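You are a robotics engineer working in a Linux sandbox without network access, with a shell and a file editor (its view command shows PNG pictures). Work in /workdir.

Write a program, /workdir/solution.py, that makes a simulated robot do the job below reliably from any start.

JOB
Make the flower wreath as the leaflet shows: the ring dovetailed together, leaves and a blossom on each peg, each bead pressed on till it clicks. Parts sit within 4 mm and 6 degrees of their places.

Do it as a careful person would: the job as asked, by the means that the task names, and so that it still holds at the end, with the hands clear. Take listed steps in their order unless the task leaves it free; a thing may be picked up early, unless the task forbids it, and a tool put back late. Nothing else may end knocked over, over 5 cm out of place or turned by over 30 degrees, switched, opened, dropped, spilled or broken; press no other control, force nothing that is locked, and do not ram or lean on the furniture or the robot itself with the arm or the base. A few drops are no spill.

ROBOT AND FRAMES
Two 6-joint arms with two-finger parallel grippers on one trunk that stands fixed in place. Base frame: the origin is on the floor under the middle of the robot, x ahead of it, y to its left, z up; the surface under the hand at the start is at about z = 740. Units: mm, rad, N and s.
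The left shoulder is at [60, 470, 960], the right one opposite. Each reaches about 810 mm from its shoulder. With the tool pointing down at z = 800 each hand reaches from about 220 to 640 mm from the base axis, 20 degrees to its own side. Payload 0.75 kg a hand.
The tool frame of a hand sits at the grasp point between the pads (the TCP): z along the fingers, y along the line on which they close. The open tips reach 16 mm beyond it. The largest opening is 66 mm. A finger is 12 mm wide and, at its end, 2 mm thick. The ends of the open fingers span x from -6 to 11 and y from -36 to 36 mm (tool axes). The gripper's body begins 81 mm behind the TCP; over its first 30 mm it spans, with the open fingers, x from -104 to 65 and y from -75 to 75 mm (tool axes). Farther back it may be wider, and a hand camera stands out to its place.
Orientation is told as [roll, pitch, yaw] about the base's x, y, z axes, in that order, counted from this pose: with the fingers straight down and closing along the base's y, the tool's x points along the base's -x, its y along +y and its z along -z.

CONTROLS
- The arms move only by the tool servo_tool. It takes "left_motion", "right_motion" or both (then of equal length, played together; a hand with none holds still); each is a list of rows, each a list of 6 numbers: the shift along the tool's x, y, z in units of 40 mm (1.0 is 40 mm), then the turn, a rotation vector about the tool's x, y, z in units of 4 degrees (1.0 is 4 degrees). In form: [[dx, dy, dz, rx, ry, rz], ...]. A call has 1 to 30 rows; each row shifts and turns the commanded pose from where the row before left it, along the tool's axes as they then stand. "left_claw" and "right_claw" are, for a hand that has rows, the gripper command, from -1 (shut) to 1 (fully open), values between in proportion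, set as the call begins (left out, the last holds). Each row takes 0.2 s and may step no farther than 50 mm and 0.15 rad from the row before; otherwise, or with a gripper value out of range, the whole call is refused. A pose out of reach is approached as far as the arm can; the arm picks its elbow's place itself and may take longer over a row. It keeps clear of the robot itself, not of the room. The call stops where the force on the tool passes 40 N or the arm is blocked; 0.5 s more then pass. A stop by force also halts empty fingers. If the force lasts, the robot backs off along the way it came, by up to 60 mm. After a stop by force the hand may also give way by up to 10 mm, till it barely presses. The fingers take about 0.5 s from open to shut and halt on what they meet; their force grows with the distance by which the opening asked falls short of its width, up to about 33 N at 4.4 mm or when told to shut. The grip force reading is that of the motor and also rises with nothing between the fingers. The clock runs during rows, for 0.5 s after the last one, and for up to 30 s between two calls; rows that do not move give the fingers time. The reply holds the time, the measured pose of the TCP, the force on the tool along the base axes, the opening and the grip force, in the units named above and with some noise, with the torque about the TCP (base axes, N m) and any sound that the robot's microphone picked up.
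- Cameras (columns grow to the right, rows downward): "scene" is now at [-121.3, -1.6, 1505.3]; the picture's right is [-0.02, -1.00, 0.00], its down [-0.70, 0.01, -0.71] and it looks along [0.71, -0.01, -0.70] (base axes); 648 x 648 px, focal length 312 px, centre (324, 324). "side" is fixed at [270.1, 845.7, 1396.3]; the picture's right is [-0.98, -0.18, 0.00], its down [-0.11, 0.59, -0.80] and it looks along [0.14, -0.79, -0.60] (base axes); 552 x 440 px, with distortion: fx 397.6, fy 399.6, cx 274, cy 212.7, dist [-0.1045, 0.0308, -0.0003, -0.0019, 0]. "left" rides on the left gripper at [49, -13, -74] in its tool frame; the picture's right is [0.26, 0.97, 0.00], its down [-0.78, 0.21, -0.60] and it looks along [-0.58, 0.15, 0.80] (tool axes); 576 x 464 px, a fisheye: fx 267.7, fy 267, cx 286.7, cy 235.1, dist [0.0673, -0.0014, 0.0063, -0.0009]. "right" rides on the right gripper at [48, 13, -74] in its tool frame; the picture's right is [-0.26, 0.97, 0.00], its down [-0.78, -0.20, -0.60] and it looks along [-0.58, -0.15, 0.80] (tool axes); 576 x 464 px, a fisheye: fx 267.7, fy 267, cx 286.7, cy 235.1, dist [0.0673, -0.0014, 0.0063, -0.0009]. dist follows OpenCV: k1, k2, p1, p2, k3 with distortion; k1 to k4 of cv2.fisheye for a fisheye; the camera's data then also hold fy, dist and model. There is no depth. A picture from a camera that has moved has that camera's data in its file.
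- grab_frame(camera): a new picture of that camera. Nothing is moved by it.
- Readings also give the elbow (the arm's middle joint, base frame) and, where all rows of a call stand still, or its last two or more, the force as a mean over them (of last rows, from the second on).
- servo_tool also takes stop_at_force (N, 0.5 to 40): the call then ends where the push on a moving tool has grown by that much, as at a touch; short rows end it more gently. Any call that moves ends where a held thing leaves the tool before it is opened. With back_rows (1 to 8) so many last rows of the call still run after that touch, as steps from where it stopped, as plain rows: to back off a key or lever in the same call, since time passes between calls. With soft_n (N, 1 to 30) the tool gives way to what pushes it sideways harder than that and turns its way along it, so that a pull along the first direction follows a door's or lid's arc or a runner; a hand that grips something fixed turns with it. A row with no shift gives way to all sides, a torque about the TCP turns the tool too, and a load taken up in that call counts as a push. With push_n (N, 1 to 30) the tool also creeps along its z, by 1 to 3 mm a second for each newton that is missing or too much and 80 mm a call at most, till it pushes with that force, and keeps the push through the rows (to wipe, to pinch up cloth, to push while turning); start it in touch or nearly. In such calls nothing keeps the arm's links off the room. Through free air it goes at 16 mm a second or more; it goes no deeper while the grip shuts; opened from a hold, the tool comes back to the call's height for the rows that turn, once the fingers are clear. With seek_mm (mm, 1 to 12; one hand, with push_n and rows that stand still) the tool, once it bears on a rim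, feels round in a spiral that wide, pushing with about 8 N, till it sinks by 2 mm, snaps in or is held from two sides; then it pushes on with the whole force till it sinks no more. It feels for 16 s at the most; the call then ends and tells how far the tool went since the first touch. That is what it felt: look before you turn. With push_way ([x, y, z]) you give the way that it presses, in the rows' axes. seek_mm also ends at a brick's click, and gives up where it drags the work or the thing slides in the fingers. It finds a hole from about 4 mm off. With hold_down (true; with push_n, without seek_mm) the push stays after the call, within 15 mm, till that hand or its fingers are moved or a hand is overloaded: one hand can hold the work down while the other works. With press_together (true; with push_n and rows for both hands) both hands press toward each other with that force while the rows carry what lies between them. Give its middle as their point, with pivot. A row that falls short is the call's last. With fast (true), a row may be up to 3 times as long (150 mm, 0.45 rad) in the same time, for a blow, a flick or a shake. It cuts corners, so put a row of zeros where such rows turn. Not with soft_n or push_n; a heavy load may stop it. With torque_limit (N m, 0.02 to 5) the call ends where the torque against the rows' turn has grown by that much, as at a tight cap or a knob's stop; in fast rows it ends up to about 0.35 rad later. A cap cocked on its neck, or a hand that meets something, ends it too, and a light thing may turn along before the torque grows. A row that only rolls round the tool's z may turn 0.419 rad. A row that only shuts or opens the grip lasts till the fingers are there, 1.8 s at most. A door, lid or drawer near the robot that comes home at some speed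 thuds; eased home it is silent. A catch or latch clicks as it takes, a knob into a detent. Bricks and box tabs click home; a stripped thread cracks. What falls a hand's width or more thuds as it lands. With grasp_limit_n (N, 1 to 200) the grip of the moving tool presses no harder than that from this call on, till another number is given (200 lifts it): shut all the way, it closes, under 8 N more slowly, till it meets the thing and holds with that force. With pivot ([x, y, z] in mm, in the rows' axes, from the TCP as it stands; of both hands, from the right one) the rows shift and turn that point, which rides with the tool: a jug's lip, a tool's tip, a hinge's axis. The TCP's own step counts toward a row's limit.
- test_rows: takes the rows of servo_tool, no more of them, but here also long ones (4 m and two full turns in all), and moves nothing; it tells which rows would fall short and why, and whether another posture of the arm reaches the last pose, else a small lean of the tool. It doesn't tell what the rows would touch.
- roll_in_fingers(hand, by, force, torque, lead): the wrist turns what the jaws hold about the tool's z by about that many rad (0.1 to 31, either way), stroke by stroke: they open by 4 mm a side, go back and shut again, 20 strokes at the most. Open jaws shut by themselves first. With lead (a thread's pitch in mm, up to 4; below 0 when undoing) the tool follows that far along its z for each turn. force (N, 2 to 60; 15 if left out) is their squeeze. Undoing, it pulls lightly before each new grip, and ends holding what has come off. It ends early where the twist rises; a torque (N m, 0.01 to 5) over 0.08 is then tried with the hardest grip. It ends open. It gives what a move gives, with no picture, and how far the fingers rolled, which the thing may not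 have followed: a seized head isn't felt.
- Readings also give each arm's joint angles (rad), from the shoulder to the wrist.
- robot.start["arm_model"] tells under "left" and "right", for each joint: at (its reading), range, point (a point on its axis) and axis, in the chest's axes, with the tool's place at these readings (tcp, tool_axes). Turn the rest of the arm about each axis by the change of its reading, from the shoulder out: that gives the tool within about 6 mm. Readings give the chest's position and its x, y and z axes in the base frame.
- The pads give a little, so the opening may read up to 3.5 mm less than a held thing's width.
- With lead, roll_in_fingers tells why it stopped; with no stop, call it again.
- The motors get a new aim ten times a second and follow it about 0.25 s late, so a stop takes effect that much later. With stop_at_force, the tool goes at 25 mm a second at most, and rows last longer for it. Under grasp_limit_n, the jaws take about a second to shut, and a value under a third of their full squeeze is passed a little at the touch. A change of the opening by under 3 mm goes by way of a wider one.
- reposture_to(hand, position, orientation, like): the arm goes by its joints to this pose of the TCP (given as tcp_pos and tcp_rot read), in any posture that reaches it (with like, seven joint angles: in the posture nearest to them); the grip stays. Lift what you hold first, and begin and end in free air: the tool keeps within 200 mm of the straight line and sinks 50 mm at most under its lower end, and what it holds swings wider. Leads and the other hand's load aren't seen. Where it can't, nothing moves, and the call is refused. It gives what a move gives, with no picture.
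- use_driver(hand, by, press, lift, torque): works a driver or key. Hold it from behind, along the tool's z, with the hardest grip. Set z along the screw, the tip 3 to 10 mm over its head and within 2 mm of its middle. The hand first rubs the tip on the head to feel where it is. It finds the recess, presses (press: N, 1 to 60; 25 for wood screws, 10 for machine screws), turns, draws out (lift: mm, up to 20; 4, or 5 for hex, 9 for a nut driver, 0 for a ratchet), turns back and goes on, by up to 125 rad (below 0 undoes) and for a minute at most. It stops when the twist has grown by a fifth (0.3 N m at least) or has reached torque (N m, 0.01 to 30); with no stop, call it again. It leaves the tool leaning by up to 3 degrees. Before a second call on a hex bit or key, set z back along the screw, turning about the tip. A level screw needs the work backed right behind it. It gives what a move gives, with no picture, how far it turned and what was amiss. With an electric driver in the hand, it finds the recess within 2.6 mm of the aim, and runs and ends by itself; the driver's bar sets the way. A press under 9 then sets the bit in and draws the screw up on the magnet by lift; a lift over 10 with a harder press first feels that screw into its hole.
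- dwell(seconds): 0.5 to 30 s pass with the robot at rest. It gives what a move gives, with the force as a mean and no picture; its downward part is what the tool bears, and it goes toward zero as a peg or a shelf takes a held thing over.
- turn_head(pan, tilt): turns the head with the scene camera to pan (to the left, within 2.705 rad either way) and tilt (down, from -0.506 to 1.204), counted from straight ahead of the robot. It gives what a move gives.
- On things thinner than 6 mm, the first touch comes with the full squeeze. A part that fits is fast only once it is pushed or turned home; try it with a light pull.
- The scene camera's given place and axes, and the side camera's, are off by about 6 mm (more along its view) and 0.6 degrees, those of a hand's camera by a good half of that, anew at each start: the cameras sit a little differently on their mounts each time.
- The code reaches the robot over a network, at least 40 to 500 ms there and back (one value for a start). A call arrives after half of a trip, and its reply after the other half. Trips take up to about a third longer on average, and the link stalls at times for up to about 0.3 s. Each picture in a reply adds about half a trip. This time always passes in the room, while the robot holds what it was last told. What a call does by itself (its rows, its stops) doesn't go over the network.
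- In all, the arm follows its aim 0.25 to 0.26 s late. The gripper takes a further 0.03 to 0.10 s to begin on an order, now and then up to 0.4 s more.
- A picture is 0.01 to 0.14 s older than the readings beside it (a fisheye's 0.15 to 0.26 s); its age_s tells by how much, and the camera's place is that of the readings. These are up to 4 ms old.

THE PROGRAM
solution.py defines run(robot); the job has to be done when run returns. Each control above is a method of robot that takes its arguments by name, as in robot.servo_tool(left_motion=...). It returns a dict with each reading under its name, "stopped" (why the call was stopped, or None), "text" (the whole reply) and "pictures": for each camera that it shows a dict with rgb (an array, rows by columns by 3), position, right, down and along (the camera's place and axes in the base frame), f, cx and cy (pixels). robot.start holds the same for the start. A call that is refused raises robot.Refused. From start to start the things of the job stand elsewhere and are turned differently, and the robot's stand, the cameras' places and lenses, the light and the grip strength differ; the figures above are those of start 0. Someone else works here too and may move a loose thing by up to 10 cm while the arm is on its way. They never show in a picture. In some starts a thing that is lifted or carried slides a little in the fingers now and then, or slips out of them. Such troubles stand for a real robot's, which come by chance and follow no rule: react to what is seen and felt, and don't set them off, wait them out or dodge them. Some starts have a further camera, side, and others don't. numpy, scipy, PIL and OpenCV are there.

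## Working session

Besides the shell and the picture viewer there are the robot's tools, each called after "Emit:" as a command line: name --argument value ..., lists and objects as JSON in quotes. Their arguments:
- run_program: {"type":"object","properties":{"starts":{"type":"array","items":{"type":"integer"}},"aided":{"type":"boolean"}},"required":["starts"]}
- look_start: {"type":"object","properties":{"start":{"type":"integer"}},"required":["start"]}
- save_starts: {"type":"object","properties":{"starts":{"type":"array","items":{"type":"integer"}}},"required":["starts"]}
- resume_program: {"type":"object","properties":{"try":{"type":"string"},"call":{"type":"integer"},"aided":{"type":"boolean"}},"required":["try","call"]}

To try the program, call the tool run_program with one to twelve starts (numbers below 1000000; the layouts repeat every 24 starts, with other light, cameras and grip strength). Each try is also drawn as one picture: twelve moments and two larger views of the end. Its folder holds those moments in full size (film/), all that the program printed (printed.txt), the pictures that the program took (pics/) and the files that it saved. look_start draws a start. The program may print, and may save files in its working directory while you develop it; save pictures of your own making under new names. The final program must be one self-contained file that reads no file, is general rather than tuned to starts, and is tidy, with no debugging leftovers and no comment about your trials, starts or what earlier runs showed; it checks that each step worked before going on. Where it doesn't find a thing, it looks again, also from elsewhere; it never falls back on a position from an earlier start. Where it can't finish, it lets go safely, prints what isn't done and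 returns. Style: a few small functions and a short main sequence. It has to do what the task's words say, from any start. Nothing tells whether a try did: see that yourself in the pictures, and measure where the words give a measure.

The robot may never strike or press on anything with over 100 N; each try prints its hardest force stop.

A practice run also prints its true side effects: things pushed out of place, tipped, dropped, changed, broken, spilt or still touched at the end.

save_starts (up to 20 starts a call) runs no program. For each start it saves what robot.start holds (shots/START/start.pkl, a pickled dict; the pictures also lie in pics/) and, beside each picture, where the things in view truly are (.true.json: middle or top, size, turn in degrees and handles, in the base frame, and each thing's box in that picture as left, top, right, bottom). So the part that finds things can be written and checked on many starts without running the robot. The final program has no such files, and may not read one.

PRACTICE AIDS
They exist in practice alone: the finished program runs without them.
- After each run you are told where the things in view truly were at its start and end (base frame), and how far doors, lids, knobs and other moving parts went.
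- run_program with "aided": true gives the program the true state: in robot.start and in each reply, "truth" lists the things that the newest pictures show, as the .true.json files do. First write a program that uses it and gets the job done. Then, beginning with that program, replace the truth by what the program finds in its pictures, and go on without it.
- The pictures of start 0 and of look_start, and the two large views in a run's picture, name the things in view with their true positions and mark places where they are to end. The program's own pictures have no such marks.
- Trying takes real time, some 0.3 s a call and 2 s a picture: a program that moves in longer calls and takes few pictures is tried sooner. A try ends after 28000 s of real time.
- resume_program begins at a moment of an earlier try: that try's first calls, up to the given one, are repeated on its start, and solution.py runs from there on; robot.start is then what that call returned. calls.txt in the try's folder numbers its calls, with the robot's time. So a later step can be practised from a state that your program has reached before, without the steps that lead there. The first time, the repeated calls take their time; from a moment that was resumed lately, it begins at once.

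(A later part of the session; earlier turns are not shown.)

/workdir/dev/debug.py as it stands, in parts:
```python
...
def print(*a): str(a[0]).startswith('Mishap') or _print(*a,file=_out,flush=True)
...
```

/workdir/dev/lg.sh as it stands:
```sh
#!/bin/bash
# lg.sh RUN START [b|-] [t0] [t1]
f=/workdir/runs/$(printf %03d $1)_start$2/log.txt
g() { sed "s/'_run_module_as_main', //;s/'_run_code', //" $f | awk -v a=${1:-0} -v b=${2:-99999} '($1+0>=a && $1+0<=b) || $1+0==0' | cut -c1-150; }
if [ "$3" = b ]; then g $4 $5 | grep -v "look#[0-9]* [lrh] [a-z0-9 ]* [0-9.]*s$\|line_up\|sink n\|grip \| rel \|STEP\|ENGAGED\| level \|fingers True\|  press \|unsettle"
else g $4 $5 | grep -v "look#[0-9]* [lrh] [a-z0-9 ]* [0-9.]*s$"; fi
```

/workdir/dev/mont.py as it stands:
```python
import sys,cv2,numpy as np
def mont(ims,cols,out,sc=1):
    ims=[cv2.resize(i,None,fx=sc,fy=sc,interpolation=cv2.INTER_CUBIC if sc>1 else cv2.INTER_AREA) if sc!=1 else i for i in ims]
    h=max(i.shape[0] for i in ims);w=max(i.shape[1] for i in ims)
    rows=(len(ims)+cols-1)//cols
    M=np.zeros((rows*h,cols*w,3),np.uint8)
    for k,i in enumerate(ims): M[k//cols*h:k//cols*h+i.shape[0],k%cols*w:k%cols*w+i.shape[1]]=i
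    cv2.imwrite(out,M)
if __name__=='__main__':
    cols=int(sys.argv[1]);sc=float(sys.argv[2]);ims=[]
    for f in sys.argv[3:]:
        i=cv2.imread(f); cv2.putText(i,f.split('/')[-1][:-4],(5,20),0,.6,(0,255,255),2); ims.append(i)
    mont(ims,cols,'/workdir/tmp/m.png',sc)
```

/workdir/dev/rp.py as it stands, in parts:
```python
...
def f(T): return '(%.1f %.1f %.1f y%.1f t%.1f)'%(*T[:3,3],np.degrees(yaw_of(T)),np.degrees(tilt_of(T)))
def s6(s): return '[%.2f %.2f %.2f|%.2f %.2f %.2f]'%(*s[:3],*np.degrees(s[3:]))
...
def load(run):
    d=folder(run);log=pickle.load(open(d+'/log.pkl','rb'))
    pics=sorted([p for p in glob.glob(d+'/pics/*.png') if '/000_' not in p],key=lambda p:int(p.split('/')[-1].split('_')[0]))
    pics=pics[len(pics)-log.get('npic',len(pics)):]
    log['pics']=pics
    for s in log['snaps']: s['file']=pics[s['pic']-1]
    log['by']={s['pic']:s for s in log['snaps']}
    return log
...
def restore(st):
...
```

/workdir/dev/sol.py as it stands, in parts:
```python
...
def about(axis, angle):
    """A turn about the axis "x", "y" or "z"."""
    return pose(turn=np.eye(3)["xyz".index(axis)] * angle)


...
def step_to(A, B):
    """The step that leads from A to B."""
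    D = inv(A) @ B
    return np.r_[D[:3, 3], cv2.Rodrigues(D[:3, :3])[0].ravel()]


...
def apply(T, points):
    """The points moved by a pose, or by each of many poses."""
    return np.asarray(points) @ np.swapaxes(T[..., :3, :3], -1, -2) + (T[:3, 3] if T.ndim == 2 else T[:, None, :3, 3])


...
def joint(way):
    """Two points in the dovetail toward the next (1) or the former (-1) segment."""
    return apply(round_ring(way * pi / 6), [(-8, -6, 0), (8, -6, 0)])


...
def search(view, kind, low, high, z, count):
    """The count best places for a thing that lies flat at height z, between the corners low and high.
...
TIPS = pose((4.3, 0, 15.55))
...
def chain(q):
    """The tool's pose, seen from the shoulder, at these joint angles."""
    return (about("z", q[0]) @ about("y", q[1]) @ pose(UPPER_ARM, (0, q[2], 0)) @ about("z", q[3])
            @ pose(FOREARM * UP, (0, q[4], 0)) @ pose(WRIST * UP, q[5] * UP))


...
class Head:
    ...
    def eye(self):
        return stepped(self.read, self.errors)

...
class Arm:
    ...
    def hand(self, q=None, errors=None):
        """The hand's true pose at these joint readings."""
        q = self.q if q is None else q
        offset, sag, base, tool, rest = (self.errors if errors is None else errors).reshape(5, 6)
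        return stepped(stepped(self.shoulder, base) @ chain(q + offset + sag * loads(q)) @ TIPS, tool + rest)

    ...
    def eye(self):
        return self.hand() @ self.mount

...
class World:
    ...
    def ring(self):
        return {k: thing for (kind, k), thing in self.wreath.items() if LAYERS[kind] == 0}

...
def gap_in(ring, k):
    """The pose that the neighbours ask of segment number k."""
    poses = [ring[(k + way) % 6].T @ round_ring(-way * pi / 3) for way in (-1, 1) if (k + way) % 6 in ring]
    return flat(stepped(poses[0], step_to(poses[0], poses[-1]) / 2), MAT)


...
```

```bash
cd /workdir && cat dev/mv.py; cat dev/rp.py | head -50; python3 dev/mv.py 19_1 255 275; python3 dev/mv.py 19_1 306 327;  python3 dev/mv.py 19_1 364 400
```

```text
"""mv.py RUN t0 t1: moves in (radial, tangential, up) mm and joint leads in mrad"""
from rp import *
log=load(sys.argv[1]);t0,t1=map(float,sys.argv[2:4])
def P(q): return (chain(q)@TIPS)[:3,3]
def g(a,n=1): return ' '.join(('%5.1f' if n else '%4.0f')%x for x in a)
for m in log['moves']:
    if t0<=m['t']<=t1:
        R=about('z',-m['q'][0])[:3,:3]
        print('%4.0f n%d want'%(m['t'],m['n']),g(R@(P(m['goal'])-P(m['q0']))),'| miss',g(R@(P(m['q'])-P(m['goal']))),'| dq',g(1e3*(m['goal']-m['q0']),0),'| got',g(1e3*(m['q']-m['q0']),0),'| lead',g(1e3*(m['c']-m['q']),0))
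        q=m['q']
print(q,P(q),np.array(friction(q))*1e3)
"""replay helpers: load(run) ; world(snap,'pre'|'post') -> (world, camera, view)"""
from sol import *
import pickle,glob,zlib,sys,time
np.set_printoptions(precision=2,suppress=True,linewidth=200)
def f(T): return '(%.1f %.1f %.1f y%.1f t%.1f)'%(*T[:3,3],np.degrees(yaw_of(T)),np.degrees(tilt_of(T)))
def s6(s): return '[%.2f %.2f %.2f|%.2f %.2f %.2f]'%(*s[:3],*np.degrees(s[3:]))
def folder(run):
    a,b=run.split('_') if '_' in run else (None,run)
    return sorted(glob.glob('/workdir/runs/%s_start%s'%('%03d'%int(a) if a else '*',b)))[-1]
def load(run):
    d=folder(run);log=pickle.load(open(d+'/log.pkl','rb'))
    pics=sorted([p for p in glob.glob(d+'/pics/*.png') if '/000_' not in p],key=lambda p:int(p.split('/')[-1].split('_')[0]))
    pics=pics[len(pics)-log.get('npic',len(pics)):]
    log['pics']=pics
    for s in log['snaps']: s['file']=pics[s['pic']-1]
    log['by']={s['pic']:s for s in log['snaps']}
    return log
def name(w,t): return t.kind[:2]+str(w.of_kind(t.kind).index(t))
def thing(w,n): return [t for t in w.boards+w.parts+w.fixtures if name(w,t)==n][0]
def restore(st):
    w=World.__new__(World);w.robot=None;w.wreath={};w.lost=set();w.belief=Belief();w.boards,w.parts,w.fixtures=[],[],[]
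    if st['P']:
        P=np.frombuffer(zlib.decompress(st['P'])).reshape(st['n'],st['n']);w.belief.P=P+np.triu(P,1).T
    cams=[]
    for cls,d in zip((Head,Arm,Arm),st['cams']):
        c=cls.__new__(cls);c.__dict__.update({k:(v.copy() if hasattr(v,'copy') else v) for k,v in d.items()});c.belief=w.belief;c.held=None;cams.append(c);w.belief.nodes.append(c)
    w.head,w.arms=cams[0],cams[1:];w.middle=st['middle']
    for kind,T,holder,span,g,*more in st['things']:
        t=Thing(kind,T.copy());getattr(w,g).append(t)
        if more: t.__dict__.update(more[0])
        if span is not None: t.span=span;w.belief.nodes.append(t)
        if holder: t.holder=w.arms[holder=='right'];t.holder.held=t
    for k,v in st.get('extra',{}).items(): setattr(w,k,{a:thing(w,b) for a,b in v.items()})
    return w
def world(s,which='pre'):
    w=restore(s[which]);cam={'head':w.head,'left':w.arms[0],'right':w.arms[1]}[s['cam']]
    v=View(dict(s['meta'],rgb=cv2.imread(s['file'])[...,::-1]),cam.eye(),cam.cast)
    if cam is not w.head: cam.hide_hand(v)
    return w,cam,v
def draw(w,v,sc=1,crop=None,plain=False,label=''):
    im=np.uint8(v.rgb[...,::-1]);x0,y0=0,0
    if crop: x0,y0,x1,y1=crop;im=im[y0:y1,x0:x1]
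    im=cv2.resize(im,None,fx=sc,fy=sc,interpolation=cv2.INTER_CUBIC)
    for t in [] if plain else w.boards+w.parts+w.fixtures:
        T=t.pose
        if (inv(v.T)@T)[2,3]<0: continue
        for so in t.solids:
            p=so.edges(lambda p:v.pixels(p,T),apply(inv(T),v.T[:3,3]))[0]
            if not len(p): continue
            px=v.pixels(p,T)
 257 n4 want  -8.8 -16.1 -41.9 | miss   0.3   0.0   0.3 | dq  -43   69   35   46  -66 -123 | got  -45   69   35   53  -65 -131 | lead    2   -4   -4   -5    2    5
 259 n1 want   2.5   1.7  -3.7 | miss   1.3   1.4   0.3 | dq    6   13  -12   -7   -4   12 | got    8   15  -16   -4   -5   10 | lead    3   -6  -15   -6    3    6
 261 n1 want  -1.3  -1.4  -1.6 | miss  -0.6   0.6  -0.6 | dq   -2    1    4   -2   -2    2 | got    1   -0    9   -6   -8    9 | lead   -3   -5   -9   -0    8   -2
 262 n1 want   0.8  -0.8  -0.3 | miss  -1.1   0.9   0.0 | dq   -3    4   -6    4    5   -7 | got   -0    2   -3    1    6   -1 | lead   -4   -3  -21    4    9   -9
 263 n1 want   1.5  -1.2  -0.2 | miss  -0.6   0.6  -0.1 | dq   -4    3   -5    3   -0   -7 | got   -3    2   -2    7   -1   -9 | lead   -1   -3  -22   -2    7   -2
 264 n1 want   0.6  -0.7  -6.5 | miss   0.1   0.9   3.2 | dq   -0   15   -3   -1  -12   -2 | got    1   10   -6   -2   -2   -5 | lead   -0    1  -17   -2   -7    0
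 265 n1 want  -0.1  -0.9  -4.7 | miss   1.2   0.6   3.0 | dq   -1    8    3    1  -13    2 | got   -0    2    4    2  -14    0 | lead   -2    2   -6    0    4    5
 266 n1 want   2.2   1.2  -2.7 | miss   0.3   1.0   2.5 | dq    3   13  -16   -4    7    6 | got    5    9  -18   -6   11    7 | lead    2    1  -19   -1    5    2
 268 n1 want  -0.3  -1.0  -4.1 | miss  -0.0   1.3   1.5 | dq   -2    8    1    3   -8   -2 | got   -1    5    1    6   -4   -3 | lead   -3   -1   -6   -2   -0   -2
 269 n1 want   2.2   1.4  -3.9 | miss   2.2   0.6   2.7 | dq    4   14  -13   -2   -1   13 | got    5   10  -15   -3   -3   15 | lead    3   -0  -17   -3    5    1
 271 n1 want  -2.2  -0.7  -4.2 | miss   1.7   0.5   1.7 | dq   -2    7    3    1   -2   -3 | got   -0    4    2    2   -6   -5 | lead   -2   -1   -5    0    7   -1
 274 n4 want  -0.1   0.3  30.0 | miss  -0.8   0.2  -0.4 | dq    0  -61   -4  -13   64   18 | got    1  -58   -9  -15   74   23 | lead    1  -47  -15   -1   -0   -2
[-0.78  0.66  1.53  0.23  0.86  2.19] [ 383.1  -326.1  -182.27] [[ -2.9  -47.82 -10.    -2.8   -3.7   -3.4 ]
 [  2.9   -8.29   2.     1.8    3.7    3.4 ]]
 308 n2 want  -0.2   2.2  -6.6 | miss  -0.2  -0.9   1.9 | dq    5   18  -14   -3    8   -8 | got    2   12   -9    3    5   -7 | lead    7    1  -25   -6   13   -4
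 309 n1 want   0.2   0.9  -3.8 | miss  -1.1  -0.1   0.4 | dq    3   10   -6   -7    1    0 | got    1    7   -2    1    2   -1 | lead    6   -1  -24  -10    8    2
 310 n1 want   1.6   0.2  -1.7 | miss  -1.1   0.5  -0.7 | dq    2    8   -9   -8   -1    1 | got    1    7   -6   -1    0    1 | lead    5   -3  -24  -10    2    2
 312 n1 want   1.4  -0.8  -0.3 | miss   1.3  -0.1   0.7 | dq    0    4   -5   -7   -2   -0 | got   -0    2   -1  -11  -12    7 | lead    2   -2  -26    0   13   -8
 312 n1 want  -2.4   0.2  -0.5 | miss  -3.8  -0.6  -4.3 | dq    1   -3    5    2    6   -4 | got    0   -0   13    1   10    2 | lead    4  -48  -14    3    7   -9
 314 n2 want   5.1   0.5   6.0 | miss   0.6   0.2   1.8 | dq    0    0  -19    5    4  -12 | got   -0   -0  -26   10   10  -14 | lead    3  -24  -16   -3    4   -2
 315 n1 want  -1.4  -0.2  -2.3 | miss  -0.1  -0.1   0.6 | dq    0   -2   13   -7  -10    5 | got    0   -0    7   -5   -2    9 | lead    3  -48    0   -7   -5   -2
 316 n2 want   0.0  -0.0  -8.6 | miss  -1.1  -0.1   2.2 | dq   -0   13    5   -9  -20    5 | got    0    9    4   -7   -9    4 | lead    0    0   -5   -6   -9    2
 317 n1 want   1.1   0.1  -3.7 | miss  -0.0  -0.2   3.6 | dq   -1    7    0   -3  -13    3 | got    0    2   -4   -2   -2    1 | lead   -1    0   -8   -5   -9    3
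 319 n1 want   0.8   2.7  -3.7 | miss   2.7   0.4   2.5 | dq    3    8   -3    4   -7  -10 | got    2    8  -13   10   -7  -11 | lead    5   -5  -11   -5    2   -3
 320 n1 want  -2.7  -0.4  -4.0 | miss   3.2   0.0   2.9 | dq    1    2   10   -7   -2    3 | got    2   -1    9  -16  -13   14 | lead    3   -1   -5    5   12  -10
 322 n1 want  -2.4   1.3  -6.7 | miss   3.5   0.0   5.0 | dq   -0   12   -5   14    6   -3 | got    1    8  -11    5    4    5 | lead   -2   -0  -15    9   10  -12
 323 n1 want  -3.5  -0.0  -6.5 | miss   2.9  -0.3   4.0 | dq   -2    6    6    7   -0   -6 | got   -2    2    3    6   -6   -3 | lead   -1    0   -3    2    9   -7
 324 n1 want  -2.9   0.3  -5.5 | miss  -0.8  -0.2   0.4 | dq    1    7    2    0    3   -1 | got    0    6    2    4    8   -9 | lead    4   -2   -6   -4    4    4
[-0.59  1.02  0.99 -0.53  0.86  1.17] [ 471.01 -412.55 -213.27] [[ -2.9  -51.71 -10.    -2.8   -3.7   -3.4 ]
 [  2.9  -10.32   2.     1.8    3.7    3.4 ]]
 364 n3 want  -6.1 -15.5 -38.7 | miss  -2.7  -1.9  -4.5 | dq  -24   17  106   55 -102  -35 | got  -25   18  115   47 -104  -40 | lead   -1   -2   -9    8    1    1
 367 n2 want   5.7   4.4  -0.6 | miss  -2.4   0.7   0.1 | dq    4   24  -41   10    8   12 | got    4   21  -34   13   14    5 | lead    3    3  -26   -1   -0   10
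 368 n1 want   2.4  -0.7   0.1 | miss  -1.7  -0.2  -0.9 | dq    0    4   -8   -3   -5    8 | got    0    2   -4   -6   -2    3 | lead    1    1  -24   -2   -4    9
 369 n1 want   2.7   0.3   0.5 | miss  -2.0  -0.5  -0.3 | dq    0    7  -14    1    1    8 | got   -0    2   -4    0    1    1 | lead    2    5  -31    2    3   13
 371 n1 want   2.7   0.7   0.4 | miss  -1.9  -0.7  -0.6 | dq    1    8  -17   -1    2   10 | got    0    1    0    1   -4    2 | lead    3    9  -38   -5   11   15
 372 n1 want   2.0   0.6  -5.6 | miss   0.5  -0.3   1.0 | dq    1   20  -21    2   -0    1 | got    0   20  -24    1    2    9 | lead    3    2  -20    3   -0   -1
 373 n1 want  -0.0   0.0   6.2 | miss  -2.6   0.5  -4.4 | dq    0  -13    4   -4    7    7 | got    2   -6    1  -13   14   16 | lead   -1  -50   -2    5   -2   -1
 374 n1 want   2.6  -0.4   6.4 | miss  -2.2  -1.5  -3.7 | dq   -2  -10    3    8   -5   -6 | got   -3  -10   13    6   -8  -11 | lead   -1  -44  -14    2    2    4
 376 n2 want   0.4   7.0  -0.6 | miss  -0.1  -2.1  -1.2 | dq   14  -13   34   19  -44   -1 | got   10   -7   24   13  -33    3 | lead    7  -49    6    8  -12   -5
 377 n1 want   0.2   2.1   0.6 | miss  -0.3  -2.0  -0.5 | dq    4   -4    9    7  -11   -4 | got    0   -1    1    0   -1   -0 | lead    7  -48    5    9  -13   -6
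 378 n1 want   0.6   2.9   0.5 | miss  -0.8  -0.5  -0.8 | dq    5   -3    6    6  -11   -2 | got    4    0    1    0   -3   -0 | lead    6  -48    3    9  -12   -4
 380 n1 want   1.2   0.3   0.7 | miss  -0.2  -0.5  -0.4 | dq    0   -1    1    5   -6   -0 | got    0   -1    2    2   -6    1 | lead    4  -41   -3    7   -5   -0
 380 n1 want   0.3   0.5  -5.6 | miss   1.1   0.8   3.6 | dq    0   13   -5    7   -6   -9 | got    0    7   -3   14   -6  -20 | lead    3    6  -22   -3   -5    9
 382 n1 want  -1.1  -0.8  -5.1 | miss   2.4   0.2   5.0 | dq    0    9   -3   -7   -1   10 | got   -1    3   -6   -2   -1    6 | lead    3    6  -17   -7   -5   10
 383 n1 want  -0.0   0.0   5.5 | miss  -1.6  -1.5  -2.4 | dq    0  -12    3   -4    6    7 | got   -2   -6   -4  -14   18   19 | lead    4  -51    6    7   -9   -5
 385 n2 want   3.7   5.6   0.6 | miss   2.0  -2.6  -1.0 | dq   10   10  -21   -2   -3   18 | got    6   18  -34   -5    1   24 | lead    9   -7   -8    1   -8    1
 386 n1 want  -2.0   2.6   3.6 | miss  -1.3  -0.3  -3.2 | dq    4  -13   14    0   -0   -3 | got    4  -10   18    1   -3   -2 | lead    6  -49   -5    3    0   -4
 387 n1 want   1.9   0.5   0.7 | miss  -1.3   1.3  -1.0 | dq    1    5  -11   -0    2   -1 | got    3    3   -4    1   -1  -12 | lead    3    1  -26   -1    6    7
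 388 n1 want   2.0  -2.1   3.5 | miss  -0.3  -0.5   0.1 | dq   -4   -1  -11   -5    9   15 | got   -4   -1  -13  -12   12   21 | lead   -1  -42  -18    6    0    0
 389 n1 want  -0.1   1.1  -1.4 | miss   0.1  -0.2  -0.3 | dq    1    1    6    9   -7   -8 | got    1    2    4    8   -6  -10 | lead    5   -4   -0    8   -6   -1
 390 n1 want  -0.5   0.4  -0.3 | miss  -0.3  -0.3  -2.0 | dq    0   -1    4    3   -3   -0 | got    0   -0    9    5   -8   -1 | lead    4  -46   -6    4    0    1
 392 n1 want   0.2   0.5   3.8 | miss  -0.9  -0.4  -2.0 | dq    0   -6   -2   -3    7    3 | got    0   -4    1   -4    5    6 | lead    4  -48  -24    1    6    2
 393 n1 want   0.9   0.3  -6.6 | miss   2.0   1.0   4.4 | dq    0   17   -9    7   -7  -14 | got    0    9   -2   23  -16  -29 | lead    3    7  -28   -9    4   13
 394 n1 want  -2.0  -1.0  -5.9 | miss   3.0   1.2   6.1 | dq   -0   11   -8  -14    7   14 | got   -0    8  -18   -8   13   11 | lead    2    2  -12   -7   -2    7
 395 n1 want  -0.0   0.0   4.1 | miss  -3.5   2.9  -3.0 | dq    0   -9    3   -3    4    5 | got    4   -9   14   -0    4   -0 | lead   -2  -46  -15   -3    5   10
 397 n1 want   3.5  -2.8   5.0 | miss  -2.3   1.0  -3.2 | dq   -4   -3  -10   -5    3    8 | got   -3   -1   -4   -2    3    7 | lead   -2  -49  -27   -3    4    6
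 398 n2 want   3.3   5.2   0.9 | miss  -1.1   1.5  -1.5 | dq   15   10  -33  -37    6   52 | got   16   11  -30  -31    6   47 | lead    4   -3  -24   -6    4    9
 400 n1 want   1.1  -1.6   0.9 | miss   0.1  -0.4  -1.1 | dq   -1   -1   -3   -6   -0    4 | got   -2   -1    2   -1   -8   -7 | lead   -1  -38  -28   -6    7   16
[-1.13  1.04  1.01  0.75  0.89  1.68] [ 369.61 -511.83 -207.86] [[ -2.9  -51.86 -10.    -2.8   -3.7   -3.4 ]
 [  2.9  -10.4    2.     1.8    3.7    3.4 ]]
```

```bash
cd /workdir && cat > dev/pecks.py <<'E'
"""pecks.py RUN: one line per engage"""
import sys,glob,re
for d in sorted(glob.glob('/workdir/runs/%03d_start*'%int(sys.argv[1])),key=lambda d:int(d.split('start')[1])):
    pick='';rels=[];t0=0;prev=''
    for l in open(d+'/log.txt'):
        if 'PICK' in l: m=re.search(r'\d+ (\w+) (left|right).*lean (\S+) at',l);pick=' '.join(m.groups());rels=[];n=0
        if ' rel ' in l:
            if not rels: t0=int(l[:4])
            if 'sink' in prev or 'peck' in prev: rels.append(l.split('[')[1].split('|')[0]);j3=l.split()[-1]
        if 'line_up' in l and rels: n+=1
        if ('ENGAGED' in l or 'TROUBLE' in l or 'END' in l) and rels:
            if len(sys.argv)<3 or pick[:2] in sys.argv[2:]: print(d.split('start')[1],pick,'j3',j3,l.split()[1][:4],'pecks',n+1,'%ds'%(int(l[:4])-t0),'@%d'%t0,' / '.join(rels[:3]),'..' if len(rels)>3 else '',rels[-1] if len(rels)>3 else '')
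            rels=[]
        if 'look#' not in l and 'unsettle' not in l and 'TEXT' not in l: prev=l
E
python3 dev/pecks.py 19
```

```text
0 se0 left 30 j3 1.05 ENGA pecks 6 46s @484 -2.5 2.5 9.9 / -1.3 1.4 9.6 / -0.5 0.5 9.0 .. 0.4 1.0 5.0
1 se2 left 6 j3 1.55 ENGA pecks 1 3s @266 1.2 2.2 6.8 / 1.3 2.3 4.0  
1 se0 left -32 j3 1.00 ENGA pecks 1 3s @319 -1.3 -2.5 7.8 / 2.1 -1.9 6.7  
1 se3 left 43 j3 1.06 TROU pecks 10 83s @373 1.2 -3.7 8.4 / 0.5 -1.4 9.0 / 1.6 -2.0 10.4 .. 1.5 -3.9 9.7
1 se3 right 13 j3 0.91 ENGA pecks 1 0s @527 1.1 -1.6 0.5  
1 se1 left 21 j3 1.28 ENGA pecks 1 0s @581 0.8 -1.8 5.5  
1 se4 left 11 j3 1.51 END pecks 2 10s @630 1.0 2.7 8.1  
2 se0 left 21 j3 1.39 ENGA pecks 4 28s @317 -3.3 1.5 10.0 / -2.7 1.1 9.9 / -2.4 1.1 10.1 .. 0.1 0.7 2.9
2 se2 right 30 j3 0.96 TROU pecks 10 119s @405 0.7 2.9 9.4 / -0.9 3.3 10.1 / 0.6 2.5 9.9 .. 1.3 -0.1 8.5
2 se2 right 30 j3 0.94 END pecks 5 66s @575 0.2 3.9 9.7 / 0.2 2.4 9.3 / -1.6 5.5 9.9 .. -0.8 1.5 8.4
3 se1 left 11 j3 1.11 TROU pecks 10 82s @342 -3.5 0.8 10.3 / -4.0 1.3 10.3 / -4.1 2.1 10.0 .. -3.4 2.7 10.2
3 se1 left 21 j3 1.15 TROU pecks 10 88s @490 -3.5 1.9 10.0 / -3.4 1.6 10.1 / -3.4 1.6 10.1 .. -3.5 0.9 10.1
3 se1 left 21 j3 1.28 END pecks 1 5s @636 -3.1 1.6 10.3  
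4 se2 left 11 j3 1.27 ENGA pecks 1 0s @251 -0.0 0.7 4.8  
4 le3 left 11 j3 1.29 ENGA pecks 1 0s @294 0.4 1.5 15.2  
4 bl0 right 37 j3 0.99 ENGA pecks 1 0s @350 0.3 0.9 10.7  
4 bl0 left -11 j3 1.22 ENGA pecks 1 0s @398 0.3 0.2 12.3  
4 be0 left 21 j3 1.36 ENGA pecks 1 0s @437 0.3 -0.5 5.3  
4 be4 left 11 j3 1.30 END pecks 8 124s @517 -0.5 -0.0 15.2 / 0.5 -1.4 15.1 / 0.2 -0.7 16.2 .. -0.3 2.5 19.2
7 se4 left 37 j3 1.00 ENGA pecks 4 35s @369 1.1 -0.4 8.6 / 1.0 -0.5 8.9 / 2.0 -1.0 9.4 .. 0.7 0.2 4.8
7 se0 right 11 j3 1.60 ENGA pecks 1 0s @465 -0.0 -1.0 5.1  
7 se1 right -32 j3 1.65 ENGA pecks 2 9s @499 -1.5 -0.2 9.4 / 0.1 -0.5 2.8  
7 se2 left 21 j3 0.89 END pecks 8 80s @561 -2.9 -0.4 10.1 / -5.0 1.3 11.0 / -4.0 1.6 10.9 .. -1.2 0.9 10.2
10 se3 left 27 j3 1.00 TROU pecks 10 116s @455 -2.6 0.9 10.1 / -2.2 2.1 11.1 / 0.6 0.6 9.1 .. -3.3 1.7 11.1
23 se3 left 37 j3 0.99 ENGA pecks 1 0s @319 0.9 1.6 5.4  
23 le4 left 30 j3 0.98 ENGA pecks 1 0s @359 -0.8 -1.4 15.8  
23 bl1 right 30 j3 1.20 ENGA pecks 1 0s @473 0.1 -0.7 9.1  
23 be3 left 37 j3 0.95 ENGA pecks 1 0s @538 -0.7 0.3 6.2  
23 be2 left 37 j3 0.87 END pecks 1 4s @637 4.9 0.4 6.6  
```

```bash
cd /workdir && bash dev/lg.sh 19 3 - 315 372 | cut -c1-130; python3 dev/mv.py 19_3 334 366
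```

```text
 316  line_up n 1 off 1.14 1.9
 318  sink n 2 off 0.34 -1.8
 320  grip 0.0 -> 40.8
 339  line_up n 2 off 0.57 0.9
 342  sink n 2 off 0.82 1.4
 342    rel [-3.5 0.8 10.3|-4.8 1.4 -0.8] j3 1.23
 344    rel [-3.6 2.5 12.7|-4.7 1.3 -0.6] j3 1.22
 347  line_up n 2 off 0.51 1.6
 350  sink n 2 off 2.35 4.7
 350    rel [-4.0 1.3 10.3|-5.2 1.2 -0.2] j3 1.21
 351    rel [-4.4 2.8 13.4|-5.0 1.0 -0.3] j3 1.21
 356  line_up n 4 off 0.64 -1.0
 359  sink n 2 off 1.78 4.3
 359    rel [-4.1 2.1 10.0|-5.1 1.3 0.4] j3 1.20
 361    rel [-4.8 4.5 13.5|-4.8 1.1 0.5] j3 1.19
 364  line_up n 2 off 0.44 0.3
 366  sink n 2 off 1.94 3.9
 366    rel [-2.0 0.1 9.4|-4.9 0.9 -0.6] j3 1.18
 368    rel [-2.3 0.9 15.3|-4.8 0.5 -0.7] j3 1.18
 372  line_up n 3 off 0.51 0.4
timeError: time cap

 336 n3 want  -3.7   0.7  -4.3 | miss   0.4  -2.5  -0.7 | dq   21   26  -46  -67   60   56 | got   19   27  -46  -76   56   58 | lead    4    2  -22    3    9    4
 338 n1 want  -0.3   2.4  -2.2 | miss  -0.0  -0.5  -0.6 | dq    1    5   -0   10   -2   -3 | got    0    7   -1   11   -2   -3 | lead    5    0  -15   -0   -1   -2
 339 n1 want   0.1   0.4  -7.4 | miss   0.3  -0.1   2.1 | dq    1   13    1    0  -16   -3 | got    1   10   -0    1  -11  -11 | lead    4    5   -5   -2   -6    6
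 341 n1 want  -0.3   0.1  -3.6 | miss   0.8  -0.2   2.9 | dq    1    6    2   -1   -7    8 | got   -0    1    1    1   -5    3 | lead    4    7   -6   -6   -4   10
 342 n1 want  -0.0   0.1   4.2 | miss  -1.5   0.6  -1.3 | dq   -0   -8   -0   -1    8    1 | got    3   -7    3   -6    9    4 | lead   -2  -41  -20    1    6    3
 344 n1 want  -2.4   3.5  -0.1 | miss   0.2  -0.9   3.5 | dq    7    0   -0   -1   10    1 | got    5   -7    1   -3   15    3 | lead    5   -7  -16   -2    2    2
 345 n1 want  -0.2   0.9  -2.3 | miss   0.2  -0.4  -0.0 | dq    1    5   -1    2   -2   -2 | got    1    4    0    1   -4   -0 | lead    4    2  -21    2    1   -3
 347 n2 want  -0.2   0.3  -8.0 | miss   1.7  -0.6   4.6 | dq    0   15   -0    2  -13   -4 | got   -1    7   -1    1  -13   -7 | lead    3   10  -19    2   -2    1
 348 n1 want  -1.7   0.6  -6.1 | miss   2.3  -0.5   6.2 | dq    1   12    0    1   -3    3 | got   -2    0   -0    7   -2   -4 | lead    6   13  -14   -4   -2   12
 350 n1 want  -0.0   0.0   4.2 | miss  -2.0   0.4  -0.9 | dq   -0   -8   -0   -1    8    1 | got    2  -11   10   -3    3    3 | lead   -1  -37  -28   -1   11    3
 351 n1 want  -2.9   3.9  -0.5 | miss  -0.9  -1.1   0.6 | dq   10   -3    7   -8    2   12 | got   10  -10   17  -13   -4    8 | lead    4  -34  -17    1   12    8
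 353 n1 want   0.9   1.1  -0.7 | miss  -0.8   0.3  -0.3 | dq    0    7  -10    5    7    3 | got    0    3   -1    7   -1    3 | lead    1    6  -32   -0   15    6
 354 n1 want   1.2  -0.5  -0.1 | miss  -1.0  -0.7  -1.3 | dq   -1    6  -12   -2    8   -0 | got   -3    5   -4    1    2   -3 | lead    1    4  -31   -6   15    4
 355 n1 want   1.2   1.1   0.7 | miss  -0.6  -0.9  -0.5 | dq    3    3  -10   -3    6    4 | got    1    2   -4   -0    2    1 | lead    6    5  -30   -7   13    8
 356 n1 want   0.6   0.8  -5.5 | miss   1.2  -0.7   4.5 | dq    2   13   -5   -1   -7    1 | got    0    7   -9   -1    1    2 | lead    6   10  -21   -5   -7    4
 358 n1 want  -1.1   0.7  -6.0 | miss   1.5  -0.8   5.7 | dq    2    9    4   -0  -11   -1 | got    1   -1    3   -2   -6   -3 | lead    6   13   -8   -1   -4    0
 359 n1 want  -0.0   0.1   4.5 | miss  -1.7  -0.4  -0.7 | dq   -0   -8   -0   -1    9    1 | got    0   -9    2   -4   12    1 | lead    1  -38  -24   -0    7    7
 361 n2 want  -3.4   6.6  -0.6 | miss  -0.3  -1.2  -0.1 | dq   14   -5   12   -4   -2   27 | got   13   -8   18   -7   -8   24 | lead    5  -35  -16   -2    7   10
 363 n1 want   0.3   1.2  -0.2 | miss   0.3  -0.3   0.1 | dq    1    4   -6    3    5    3 | got    1    5   -9    1    8    3 | lead    4    3  -23    3    8    7
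 364 n1 want  -0.3   0.2  -6.8 | miss   0.0   0.1   4.1 | dq   -0   11    3    3  -15   -2 | got   -0    3    5    3  -10   -8 | lead    2   12  -13    1   -3    5
 365 n1 want  -0.0  -0.1  -5.6 | miss   1.9   0.3   5.4 | dq    0   11   -2   -0   -8    6 | got    0    3   -5    1   -3    4 | lead    2   12  -22   -2   -3    8
[-0.87  0.87  1.2   0.21  1.08  1.9 ] [ 377.22 -378.96 -207.89] [[ -2.9  -50.42 -10.    -2.8   -3.7   -3.4 ]
 [  2.9   -9.65   2.     1.8    3.7    3.4 ]]
```

```bash
cd /workdir && grep -n -E "^ 3[2-6][0-9]  look" runs/019_start3/log.txt | cut -c1-100 | head -14; cat dev/see.py | head -30
```

```text
74: 334  look#36 l bo0 ma0 se1 se2 0.1s
75: 336  look#37 l bo0 ma0 se1 0.1s
78: 342  look#38 l bo0 ma0 se1 0.1s
80: 344  look#39 l bo0 ma0 se1 0.1s
84: 350  look#40 l bo0 ma0 se1 0.1s
86: 351  look#41 l bo0 ma0 se1 0.1s
90: 359  look#42 l bo0 ma0 se1 0.1s
92: 361  look#43 l bo0 ma0 se1 0.1s
96: 366  look#44 l bo0 ma0 se1 0.1s
98: 368  look#45 l bo0 ma0 se1 0.1s
"""see.py RUN n n.. [sc=1] [cols=3] [crop=x0,y0,x1,y1] [pre] [plain]; RUN may be given again between numbers"""
from rp import *
from mont import mont
import os
o=dict(a.split('=') for a in sys.argv if '=' in a);ims=[]
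for a in sys.argv[1:]:
    if '_' in a: log=load(a.lstrip('_'))
    elif a[0].isdigit():
        lo,hi=(a.split('-')*2)[:2] if '-' not in a else a.split('-')
        for n in range(int(lo),int(hi)+1):
            if n not in log['by']: ims.append(cv2.imread(log['pics'][n-1]));continue
            w,c,v=world(log['by'][n],'pre' if 'pre' in sys.argv else 'post')
            ims.append(draw(w,v,float(o.get('sc',1)),eval(o.get('crop','None')),'plain' in sys.argv,str(n)))
if os.path.exists('/workdir/tmp/m.png'): os.remove('/workdir/tmp/m.png')
mont(ims,min(len(ims),int(o.get('cols',3))),'/workdir/tmp/m.png')
```

```bash
cd /workdir && python3 dev/see.py 19_3 37-42 cols=3
```

```text
(no output)
```

View /workdir/tmp/m.png

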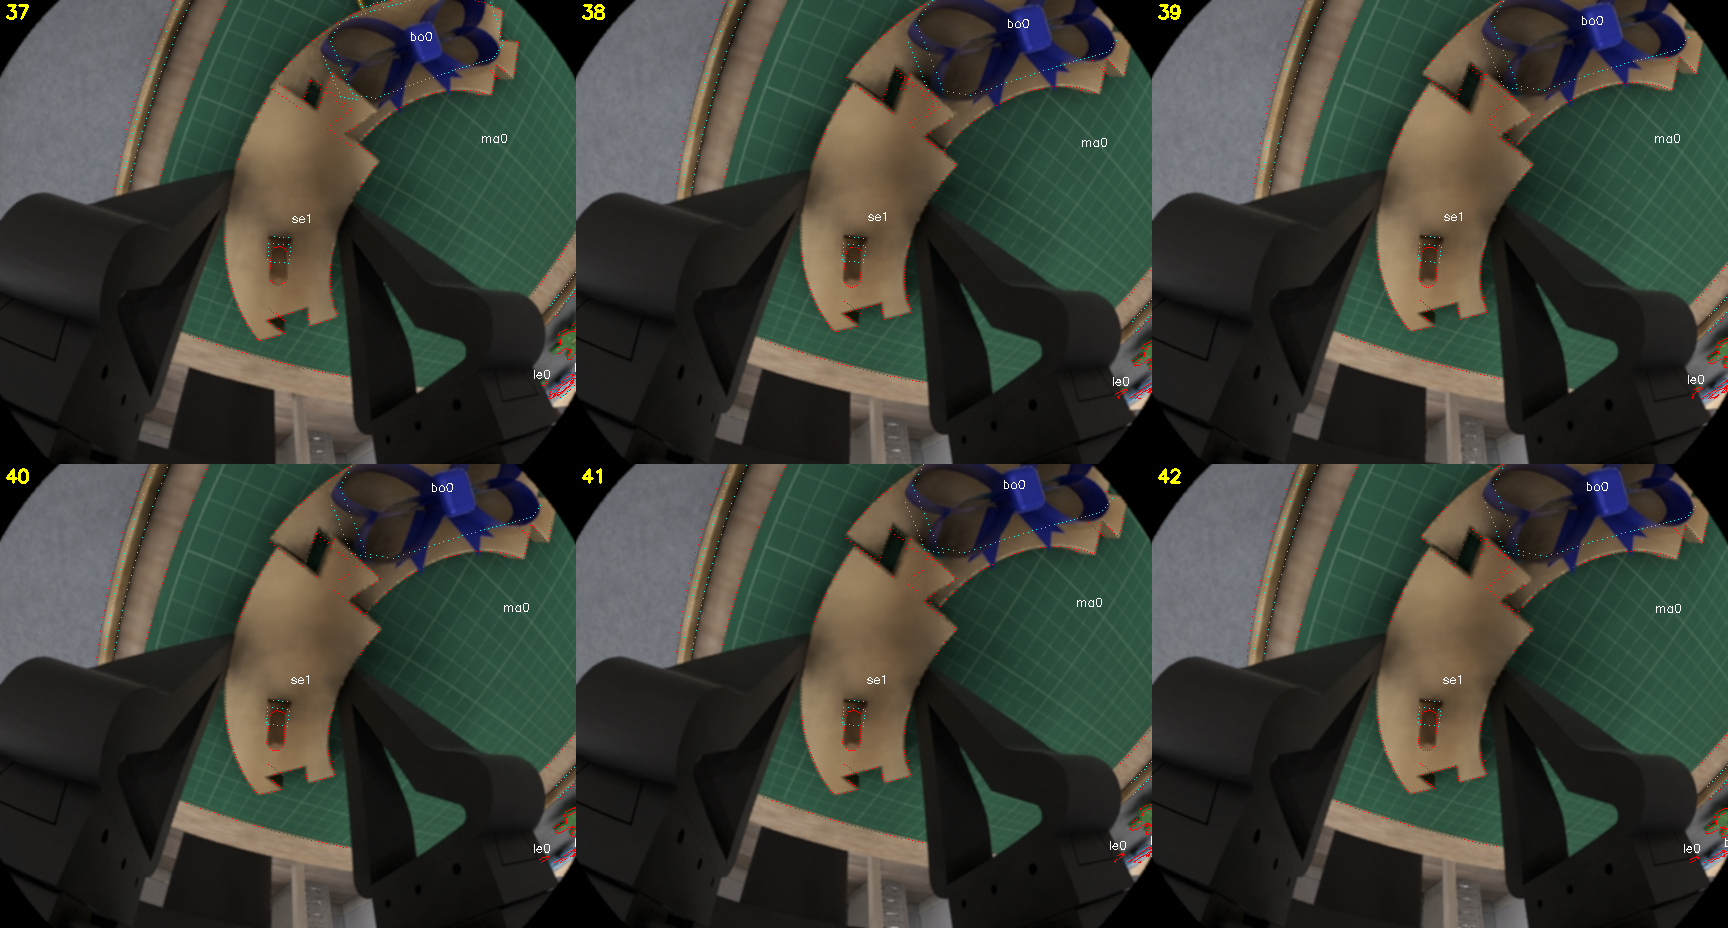

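```bash
cd /workdir && cat > dev/t1.py <<'E'
from rp import *
log=load('19_3')
for n in (37,38,39,40,41,42):
  for which in ('pre','post'):
    w=restore(log['by'][n][which]);a=w.arms[0];t=a.held;ring=w.ring()
    seat=gap_in(ring,1);p=joint(-1)
    D=inv(seat)@t.pose
    print(n,which,s6(np.r_[(apply(D,p)-p).mean(0),step_to(np.eye(4),D)[3:]]),'bow',f(ring[0].T),'hand',f(a.hand()),'target',f(seat@inv(t.T)))
print(p)
E
python3 dev/t1.py; grep -n -A8 "^def joint\|^def flat\|^def raised\|^def polar" src/*.py | cut -d- -f3- | head -50
```

```text
37 pre [-2.55 -0.06 20.80|-0.30 0.10 0.09] bow (507.5 69.7 743.1 y49.6 t0.1) hand (433.5 88.4 764.1 y9.6 t168.8) target (432.6 90.9 743.5 y9.5 t169.1)
37 post [-3.25 -0.55 22.82|-3.58 1.52 -0.44] bow (507.5 69.7 743.1 y49.6 t0.1) hand (433.9 88.3 764.0 y9.6 t168.7) target (432.2 90.9 743.7 y9.9 t172.4)
38 pre [-3.16 1.13 6.71|-0.10 0.14 0.10] bow (507.5 69.7 743.1 y49.6 t0.1) hand (432.2 87.5 750.3 y10.1 t172.3) target (432.2 90.9 743.7 y9.9 t172.4)
38 post [-3.52 0.80 10.25|-4.81 1.36 -0.84] bow (507.3 69.9 743.1 y50.1 t0.1) hand (432.3 87.5 750.4 y10.0 t172.3) target (431.7 90.5 743.3 y10.8 t176.8)
39 pre [-4.07 1.97 12.61|-4.56 1.11 -0.77] bow (507.3 69.9 743.1 y50.1 t0.1) hand (431.3 86.5 752.9 y10.1 t172.6) target (431.7 90.5 743.3 y10.8 t176.8)
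39 post [-3.62 2.53 12.70|-4.73 1.26 -0.56] bow (507.3 69.2 743.1 y49.8 t0.1) hand (430.8 86.2 753.1 y10.1 t172.5) target (431.9 90.1 743.5 y10.6 t176.9)
40 pre [-4.39 0.87 10.59|-4.93 1.16 -0.15] bow (507.3 69.2 743.1 y49.8 t0.1) hand (432.6 85.8 750.9 y10.5 t172.3) target (431.9 90.1 743.5 y10.6 t176.9)
40 post [-3.97 1.28 10.30|-5.20 1.16 -0.22] bow (507.7 69.0 743.1 y49.9 t0.1) hand (432.5 85.9 750.6 y10.5 t172.3) target (432.3 89.9 743.7 y10.7 t177.1)
41 pre [-4.26 2.88 13.42|-5.04 1.01 -0.19] bow (507.7 69.0 743.1 y49.9 t0.1) hand (431.1 85.1 753.9 y10.5 t172.5) target (432.3 89.9 743.7 y10.7 t177.1)
41 post [-4.41 2.82 13.41|-5.04 1.01 -0.31] bow (507.6 69.1 743.1 y49.9 t0.1) hand (431.1 85.0 753.9 y10.5 t172.4) target (432.2 89.9 743.8 y10.8 t177.1)
42 pre [-4.87 1.06 9.48|-4.62 1.04 -0.07] bow (507.6 69.1 743.1 y49.9 t0.1) hand (432.9 85.0 750.2 y10.7 t172.9) target (432.2 89.9 743.8 y10.8 t177.1)
42 post [-4.11 2.14 9.96|-5.12 1.33 0.38] bow (508.5 68.4 743.1 y49.4 t0.1) hand (432.7 85.1 750.4 y10.7 t172.9) target (433.3 89.9 743.8 y10.3 t177.3)
[[-22.66 -48.7    0.  ]
 [ -8.8  -56.7    0.  ]]
src/a_geometry.py:45:def raised(T, height):
    return pose((0, 0, height)) @ T


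def apply(T, points):
    """The points moved by a pose, or by each of many poses."""
    return np.asarray(points) @ np.swapaxes(T[..., :3, :3], -1, -2) + (T[:3, 3] if T.ndim == 2 else T[:, None, :3, 3])



src/a_geometry.py:64:def polar(radius, angle):
    return np.stack([radius * np.cos(angle), radius * np.sin(angle)], -1)


def at_height(points, z):
    return np.concatenate([points, np.full(np.shape(points)[:-1] + (1,), z)], -1)


def yaw_of(T):

src/a_geometry.py:80:def flat(T, z):
    """T laid level at this height."""
    return pose((T[0, 3], T[1, 3], z), yaw_of(T) * UP)


def grid(low, high, cell):
    return np.stack(np.meshgrid(*(np.arange(a, b + cell / 2, cell) for a, b in zip(low, high)), indexing="ij"), -1)



src/b_parts.py:150:def joint(way):
    """Two points in the dovetail toward the next (1) or the former (-1) segment."""
    return apply(round_ring(way * pi / 6), [(-8, -6, 0), (8, -6, 0)])


def bead_height(tilt):
    """How high a bead's middle lies when its axis leans that far."""
    return -apply(about("y", tilt), BEAD.points)[:, 2].min()
```

```bash
cd /workdir && cat > dev/t1.py <<'E'
from rp import *
def P(q): return (chain(q)@TIPS)
for r in ('19_3','19_1','19_4'):
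  log=load(r);M=log['moves']
  print(r)
  n=0
  for a,b in zip(M,M[1:]):
    if a['side']==b['side'] and norm(a['q']-b['q0'])>0 and b['t']>330:
        R=about('z',-a['q'][0])[:3,:3]
        print('%4.0f'%b['t'],a['side'],s6(step_to(P(a['q']),P(b['q0']))),R@(P(b['q0'])-P(a['q']))[:3,3],(b['q0']-a['q'])*1e3);n+=1
        if n>9: break
E
python3 dev/t1.py
```

```text
19_3
 334 left [-1.31 2.48 -0.07|0.03 -0.01 0.08] [ 1.64 -2.26 -0.33] [ -4.32   6.66 -11.57  -0.36   6.3   -1.58]
 336 left [-1.26 2.26 -0.12|0.07 -0.04 0.02] [ 1.55 -2.06 -0.28] [ -3.98   6.33 -11.64  -1.17   7.48  -1.56]
 342 left [-1.06 2.49 -0.08|0.02 -0.03 0.06] [ 1.82 -1.98 -0.27] [ -3.65   6.78 -12.72  -1.17   6.93  -0.81]
 344 left [-1.08 2.29 0.01|0.09 0.08 0.08] [ 1.64 -1.89 -0.35] [ -4.35   6.81 -12.07   1.4    6.93  -2.66]
 350 left [-0.98 2.12 -0.41|0.05 -0.03 0.07] [ 1.54 -1.81  0.08] [ -3.35   5.68 -11.84  -1.11   7.64  -0.3 ]
 351 left [-1.07 2.39 -0.31|0.09 0.06 0.02] [ 1.75 -1.97 -0.05] [ -4.37   6.85 -13.35   0.88   8.36  -3.16]
 359 left [-1.13 2.37 0.02|0.05 0.03 0.00] [ 1.71 -1.96 -0.38] [ -4.04   7.05 -12.66   0.23   6.96  -3.02]
 361 left [-1.09 2.21 -0.26|0.08 0.05 0.03] [ 1.59 -1.89 -0.09] [ -4.1    6.36 -12.22   0.72   7.45  -2.83]
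 366 left [-1.16 2.34 -0.16|0.09 0.05 -0.05] [ 1.64 -2.03 -0.21] [ -4.4    6.86 -12.81   0.81   7.73  -4.5 ]
 368 left [-0.90 2.28 -0.09|0.06 0.03 0.06] [ 1.71 -1.75 -0.25] [ -3.65   7.02 -12.99   0.26   7.34  -1.61]
19_1
 330 left [-0.69 -1.86 -0.82|-0.01 -0.07 -0.08] [-1.31 -1.32  1.07] [-2.06 -7.82 12.15 -2.21 -5.34 -0.26]
 337 left [-2.20 1.32 -0.51|-0.01 -0.03 -0.03] [ 0.62  2.29 -1.11] [ 4.99  3.75 -2.85  3.31  0.53  3.03]
 339 left [-2.40 1.43 -0.75|-0.08 -0.04 0.00] [ 0.78  2.56 -1.08] [ 5.12  4.36 -4.76  4.77  1.93  2.65]
 351 left [-0.50 -0.26 -0.05|-0.11 -0.00 0.00] [ 0.48  0.07 -0.3 ] [-0.58  2.33 -3.88  1.7   2.05 -1.56]
 364 left [-3.70 -0.88 -1.45|0.00 -0.14 -0.02] [-2.44 -3.06 -1.13] [ -4.66 -10.78  24.38   2.53  -7.36 -12.68]
 367 left [-3.93 -0.87 -1.42|-0.04 -0.09 0.03] [-2.68 -3.09 -1.22] [ -5.    -9.39  23.19   4.94  -7.75 -13.85]
 373 left [-3.90 -0.58 -1.68|-0.06 -0.15 0.02] [-2.51 -3.31 -1.05] [ -5.    -9.74  22.8    3.26  -7.32 -12.69]
 376 left [-3.74 -0.91 -1.46|-0.04 -0.06 0.05] [-2.67 -2.94 -1.09] [ -4.87  -9.66  23.57   5.62  -7.86 -13.89]
 383 left [-3.74 -0.95 -1.45|-0.06 -0.11 0.00] [-2.76 -2.83 -1.17] [ -4.4   -9.35  22.91   5.23  -7.81 -14.09]
 385 left [-3.95 -0.60 -1.84|-0.02 -0.16 -0.03] [-2.65 -3.38 -0.95] [ -5.32  -8.62  20.16   2.95  -5.18 -12.75]
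19_4
 331 right [0.08 -0.25 0.74|0.17 0.14 0.25] [-0.5  -0.19 -0.57] [ 1.15  1.92  0.13 -2.59  0.04  5.8 ]
 343 right [0.93 1.50 0.22|0.13 0.25 0.04] [-0.85 -1.55  0.19] [ -1.95  -6.54  14.2   -6.78 -10.75   6.17]
 345 right [0.77 1.57 0.43|0.21 0.27 -0.04] [-0.93 -1.53 -0.14] [ -2.01  -7.11  17.13  -8.87 -14.02   7.22]
 350 right [0.58 1.56 0.19|0.19 0.19 0.00] [-1.08 -1.28 -0.01] [ -1.93  -7.37  16.75  -7.28 -12.66   6.89]
 360 right [-0.20 1.50 2.66|-0.23 -0.10 0.11] [-0.53 -1.65 -2.53] [-2.71  6.07 -4.3   1.28  1.45 -0.5 ]
 363 right [1.09 1.28 0.19|0.20 0.28 0.03] [-0.63 -1.55  0.27] [ -1.96  -6.87  14.98  -7.45 -12.46   6.46]
 380 left [0.01 -0.59 -0.12|0.00 0.12 -0.03] [ 0.2  -0.56  0.11] [-0.72  1.79 -4.18 -1.16  4.27 -0.27]
 382 left [-0.26 -0.82 -0.32|0.02 0.08 -0.01] [ 0.49 -0.68  0.38] [-0.92  1.79 -5.15 -1.31  4.6  -0.  ]
 388 left [0.01 -0.04 0.72|-0.03 -0.12 -0.11] [ 0.17  0.02 -0.7 ] [-0.44  0.85  1.32  2.16 -3.69 -3.97]
 392 left [-0.08 -0.73 -0.06|-0.03 0.05 -0.02] [ 0.3  -0.66  0.08] [-1.38  1.64 -3.58  0.53  3.1  -1.92]
```

```bash
cd /workdir && cat > dev/t1.py <<'E'
from rp import *
for r in ('19_3','19_1','19_4','19_7','19_23'):
  log=load(r);M=log['moves'];w=restore(log['snaps'][-1]['post'])
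  for arm in w.arms:
    A=[];B=[];rot=[];pos=[]
    for a,b in zip(M,M[1:]):
      if a['side']==b['side']==arm.side and 0<norm(a['q']-b['q0'])<0.08:
        tool=arm.shoulder@chain(a['q']);cam=arm.shoulder@chain(b['q0'])@arm.given_mount
        if min(norm(np.array(s['meta']['position'])-cam[:3,3]) for s in log['snaps'])>0.01: continue
        A.append(np.c_[tool[:3,:3],np.eye(3)]);B.append(cam[:3,3]-tool[:3,3]);rot.append(step_to(tool@arm.given_mount,cam)[3:])
    if len(A)<6: continue
    A,B=np.vstack(A),np.concatenate(B);x=np.linalg.lstsq(A,B,rcond=None)[0];res=(A@x-B).reshape(-1,3)
    print(r,arm.side,len(res),'m',x[:3],'d',x[3:],'given',arm.given_mount[:3,3],'res',res.std(0),'rot',np.degrees(np.mean(rot,0)),np.degrees(np.std(rot,0)))
E
python3 dev/t1.py
```

```text
19_3 left 82 m [ 48.61 -12.83 -74.02] d [-0.36 -1.25 -0.95] given [ 48.96 -14.14 -73.09] res [0.13 0.18 0.15] rot [ 0.03 -0.04  0.01] [0.05 0.04 0.04]
19_3 right 6 m [ 48.71  12.83 -74.31] d [ 0.87 -0.33 -0.9 ] given [ 47.49  12.81 -73.33] res [0.19 0.12 0.1 ] rot [ 0.    0.08 -0.03] [0.04 0.03 0.03]
19_1 left 71 m [ 48.56 -12.87 -73.91] d [-1.59  0.41 -1.17] given [ 50.17 -12.41 -72.45] res [0.19 0.17 0.15] rot [-0.11 -0.   -0.  ] [0.04 0.03 0.04]
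19_1 right 12 m [ 48.47  12.89 -73.88] d [-0.43 -1.09 -0.59] given [ 49.22  11.67 -73.31] res [0.11 0.16 0.13] rot [-0.04 -0.01 -0.  ] [0.04 0.03 0.03]
19_4 left 57 m [ 48.61 -12.88 -74.08] d [-0.94 -0.58 -0.93] given [ 49.58 -13.08 -73.15] res [0.14 0.18 0.2 ] rot [ 0.16 -0.1  -0.09] [0.09 0.1  0.07]
19_4 right 17 m [ 48.49  12.88 -73.77] d [ 0.33 -0.74 -0.22] given [ 48.24  11.88 -73.55] res [0.2  0.13 0.18] rot [ 0.13 -0.09 -0.1 ] [0.13 0.08 0.06]
19_7 left 49 m [ 48.58 -12.88 -74.05] d [ 1.    0.14 -0.84] given [ 47.81 -12.34 -73.08] res [0.15 0.18 0.18] rot [ 0.04  0.02 -0.03] [0.06 0.06 0.04]
19_7 right 24 m [ 48.5   12.84 -74.06] d [-0.03  0.72 -0.51] given [ 48.52  13.46 -73.7 ] res [0.14 0.16 0.19] rot [ 0.07 -0.01  0.02] [0.05 0.06 0.06]
19_23 left 37 m [ 48.55 -12.9  -74.  ] d [ 0.94  0.62 -0.92] given [ 47.64 -12.09 -73.1 ] res [0.2  0.13 0.23] rot [-0.02  0.02  0.09] [0.05 0.04 0.04]
19_23 right 26 m [ 48.57  12.86 -73.83] d [-0.49  0.79 -0.3 ] given [ 48.87  13.64 -73.48] res [0.17 0.16 0.21] rot [ 0.    0.02 -0.  ] [0.04 0.04 0.04]
```

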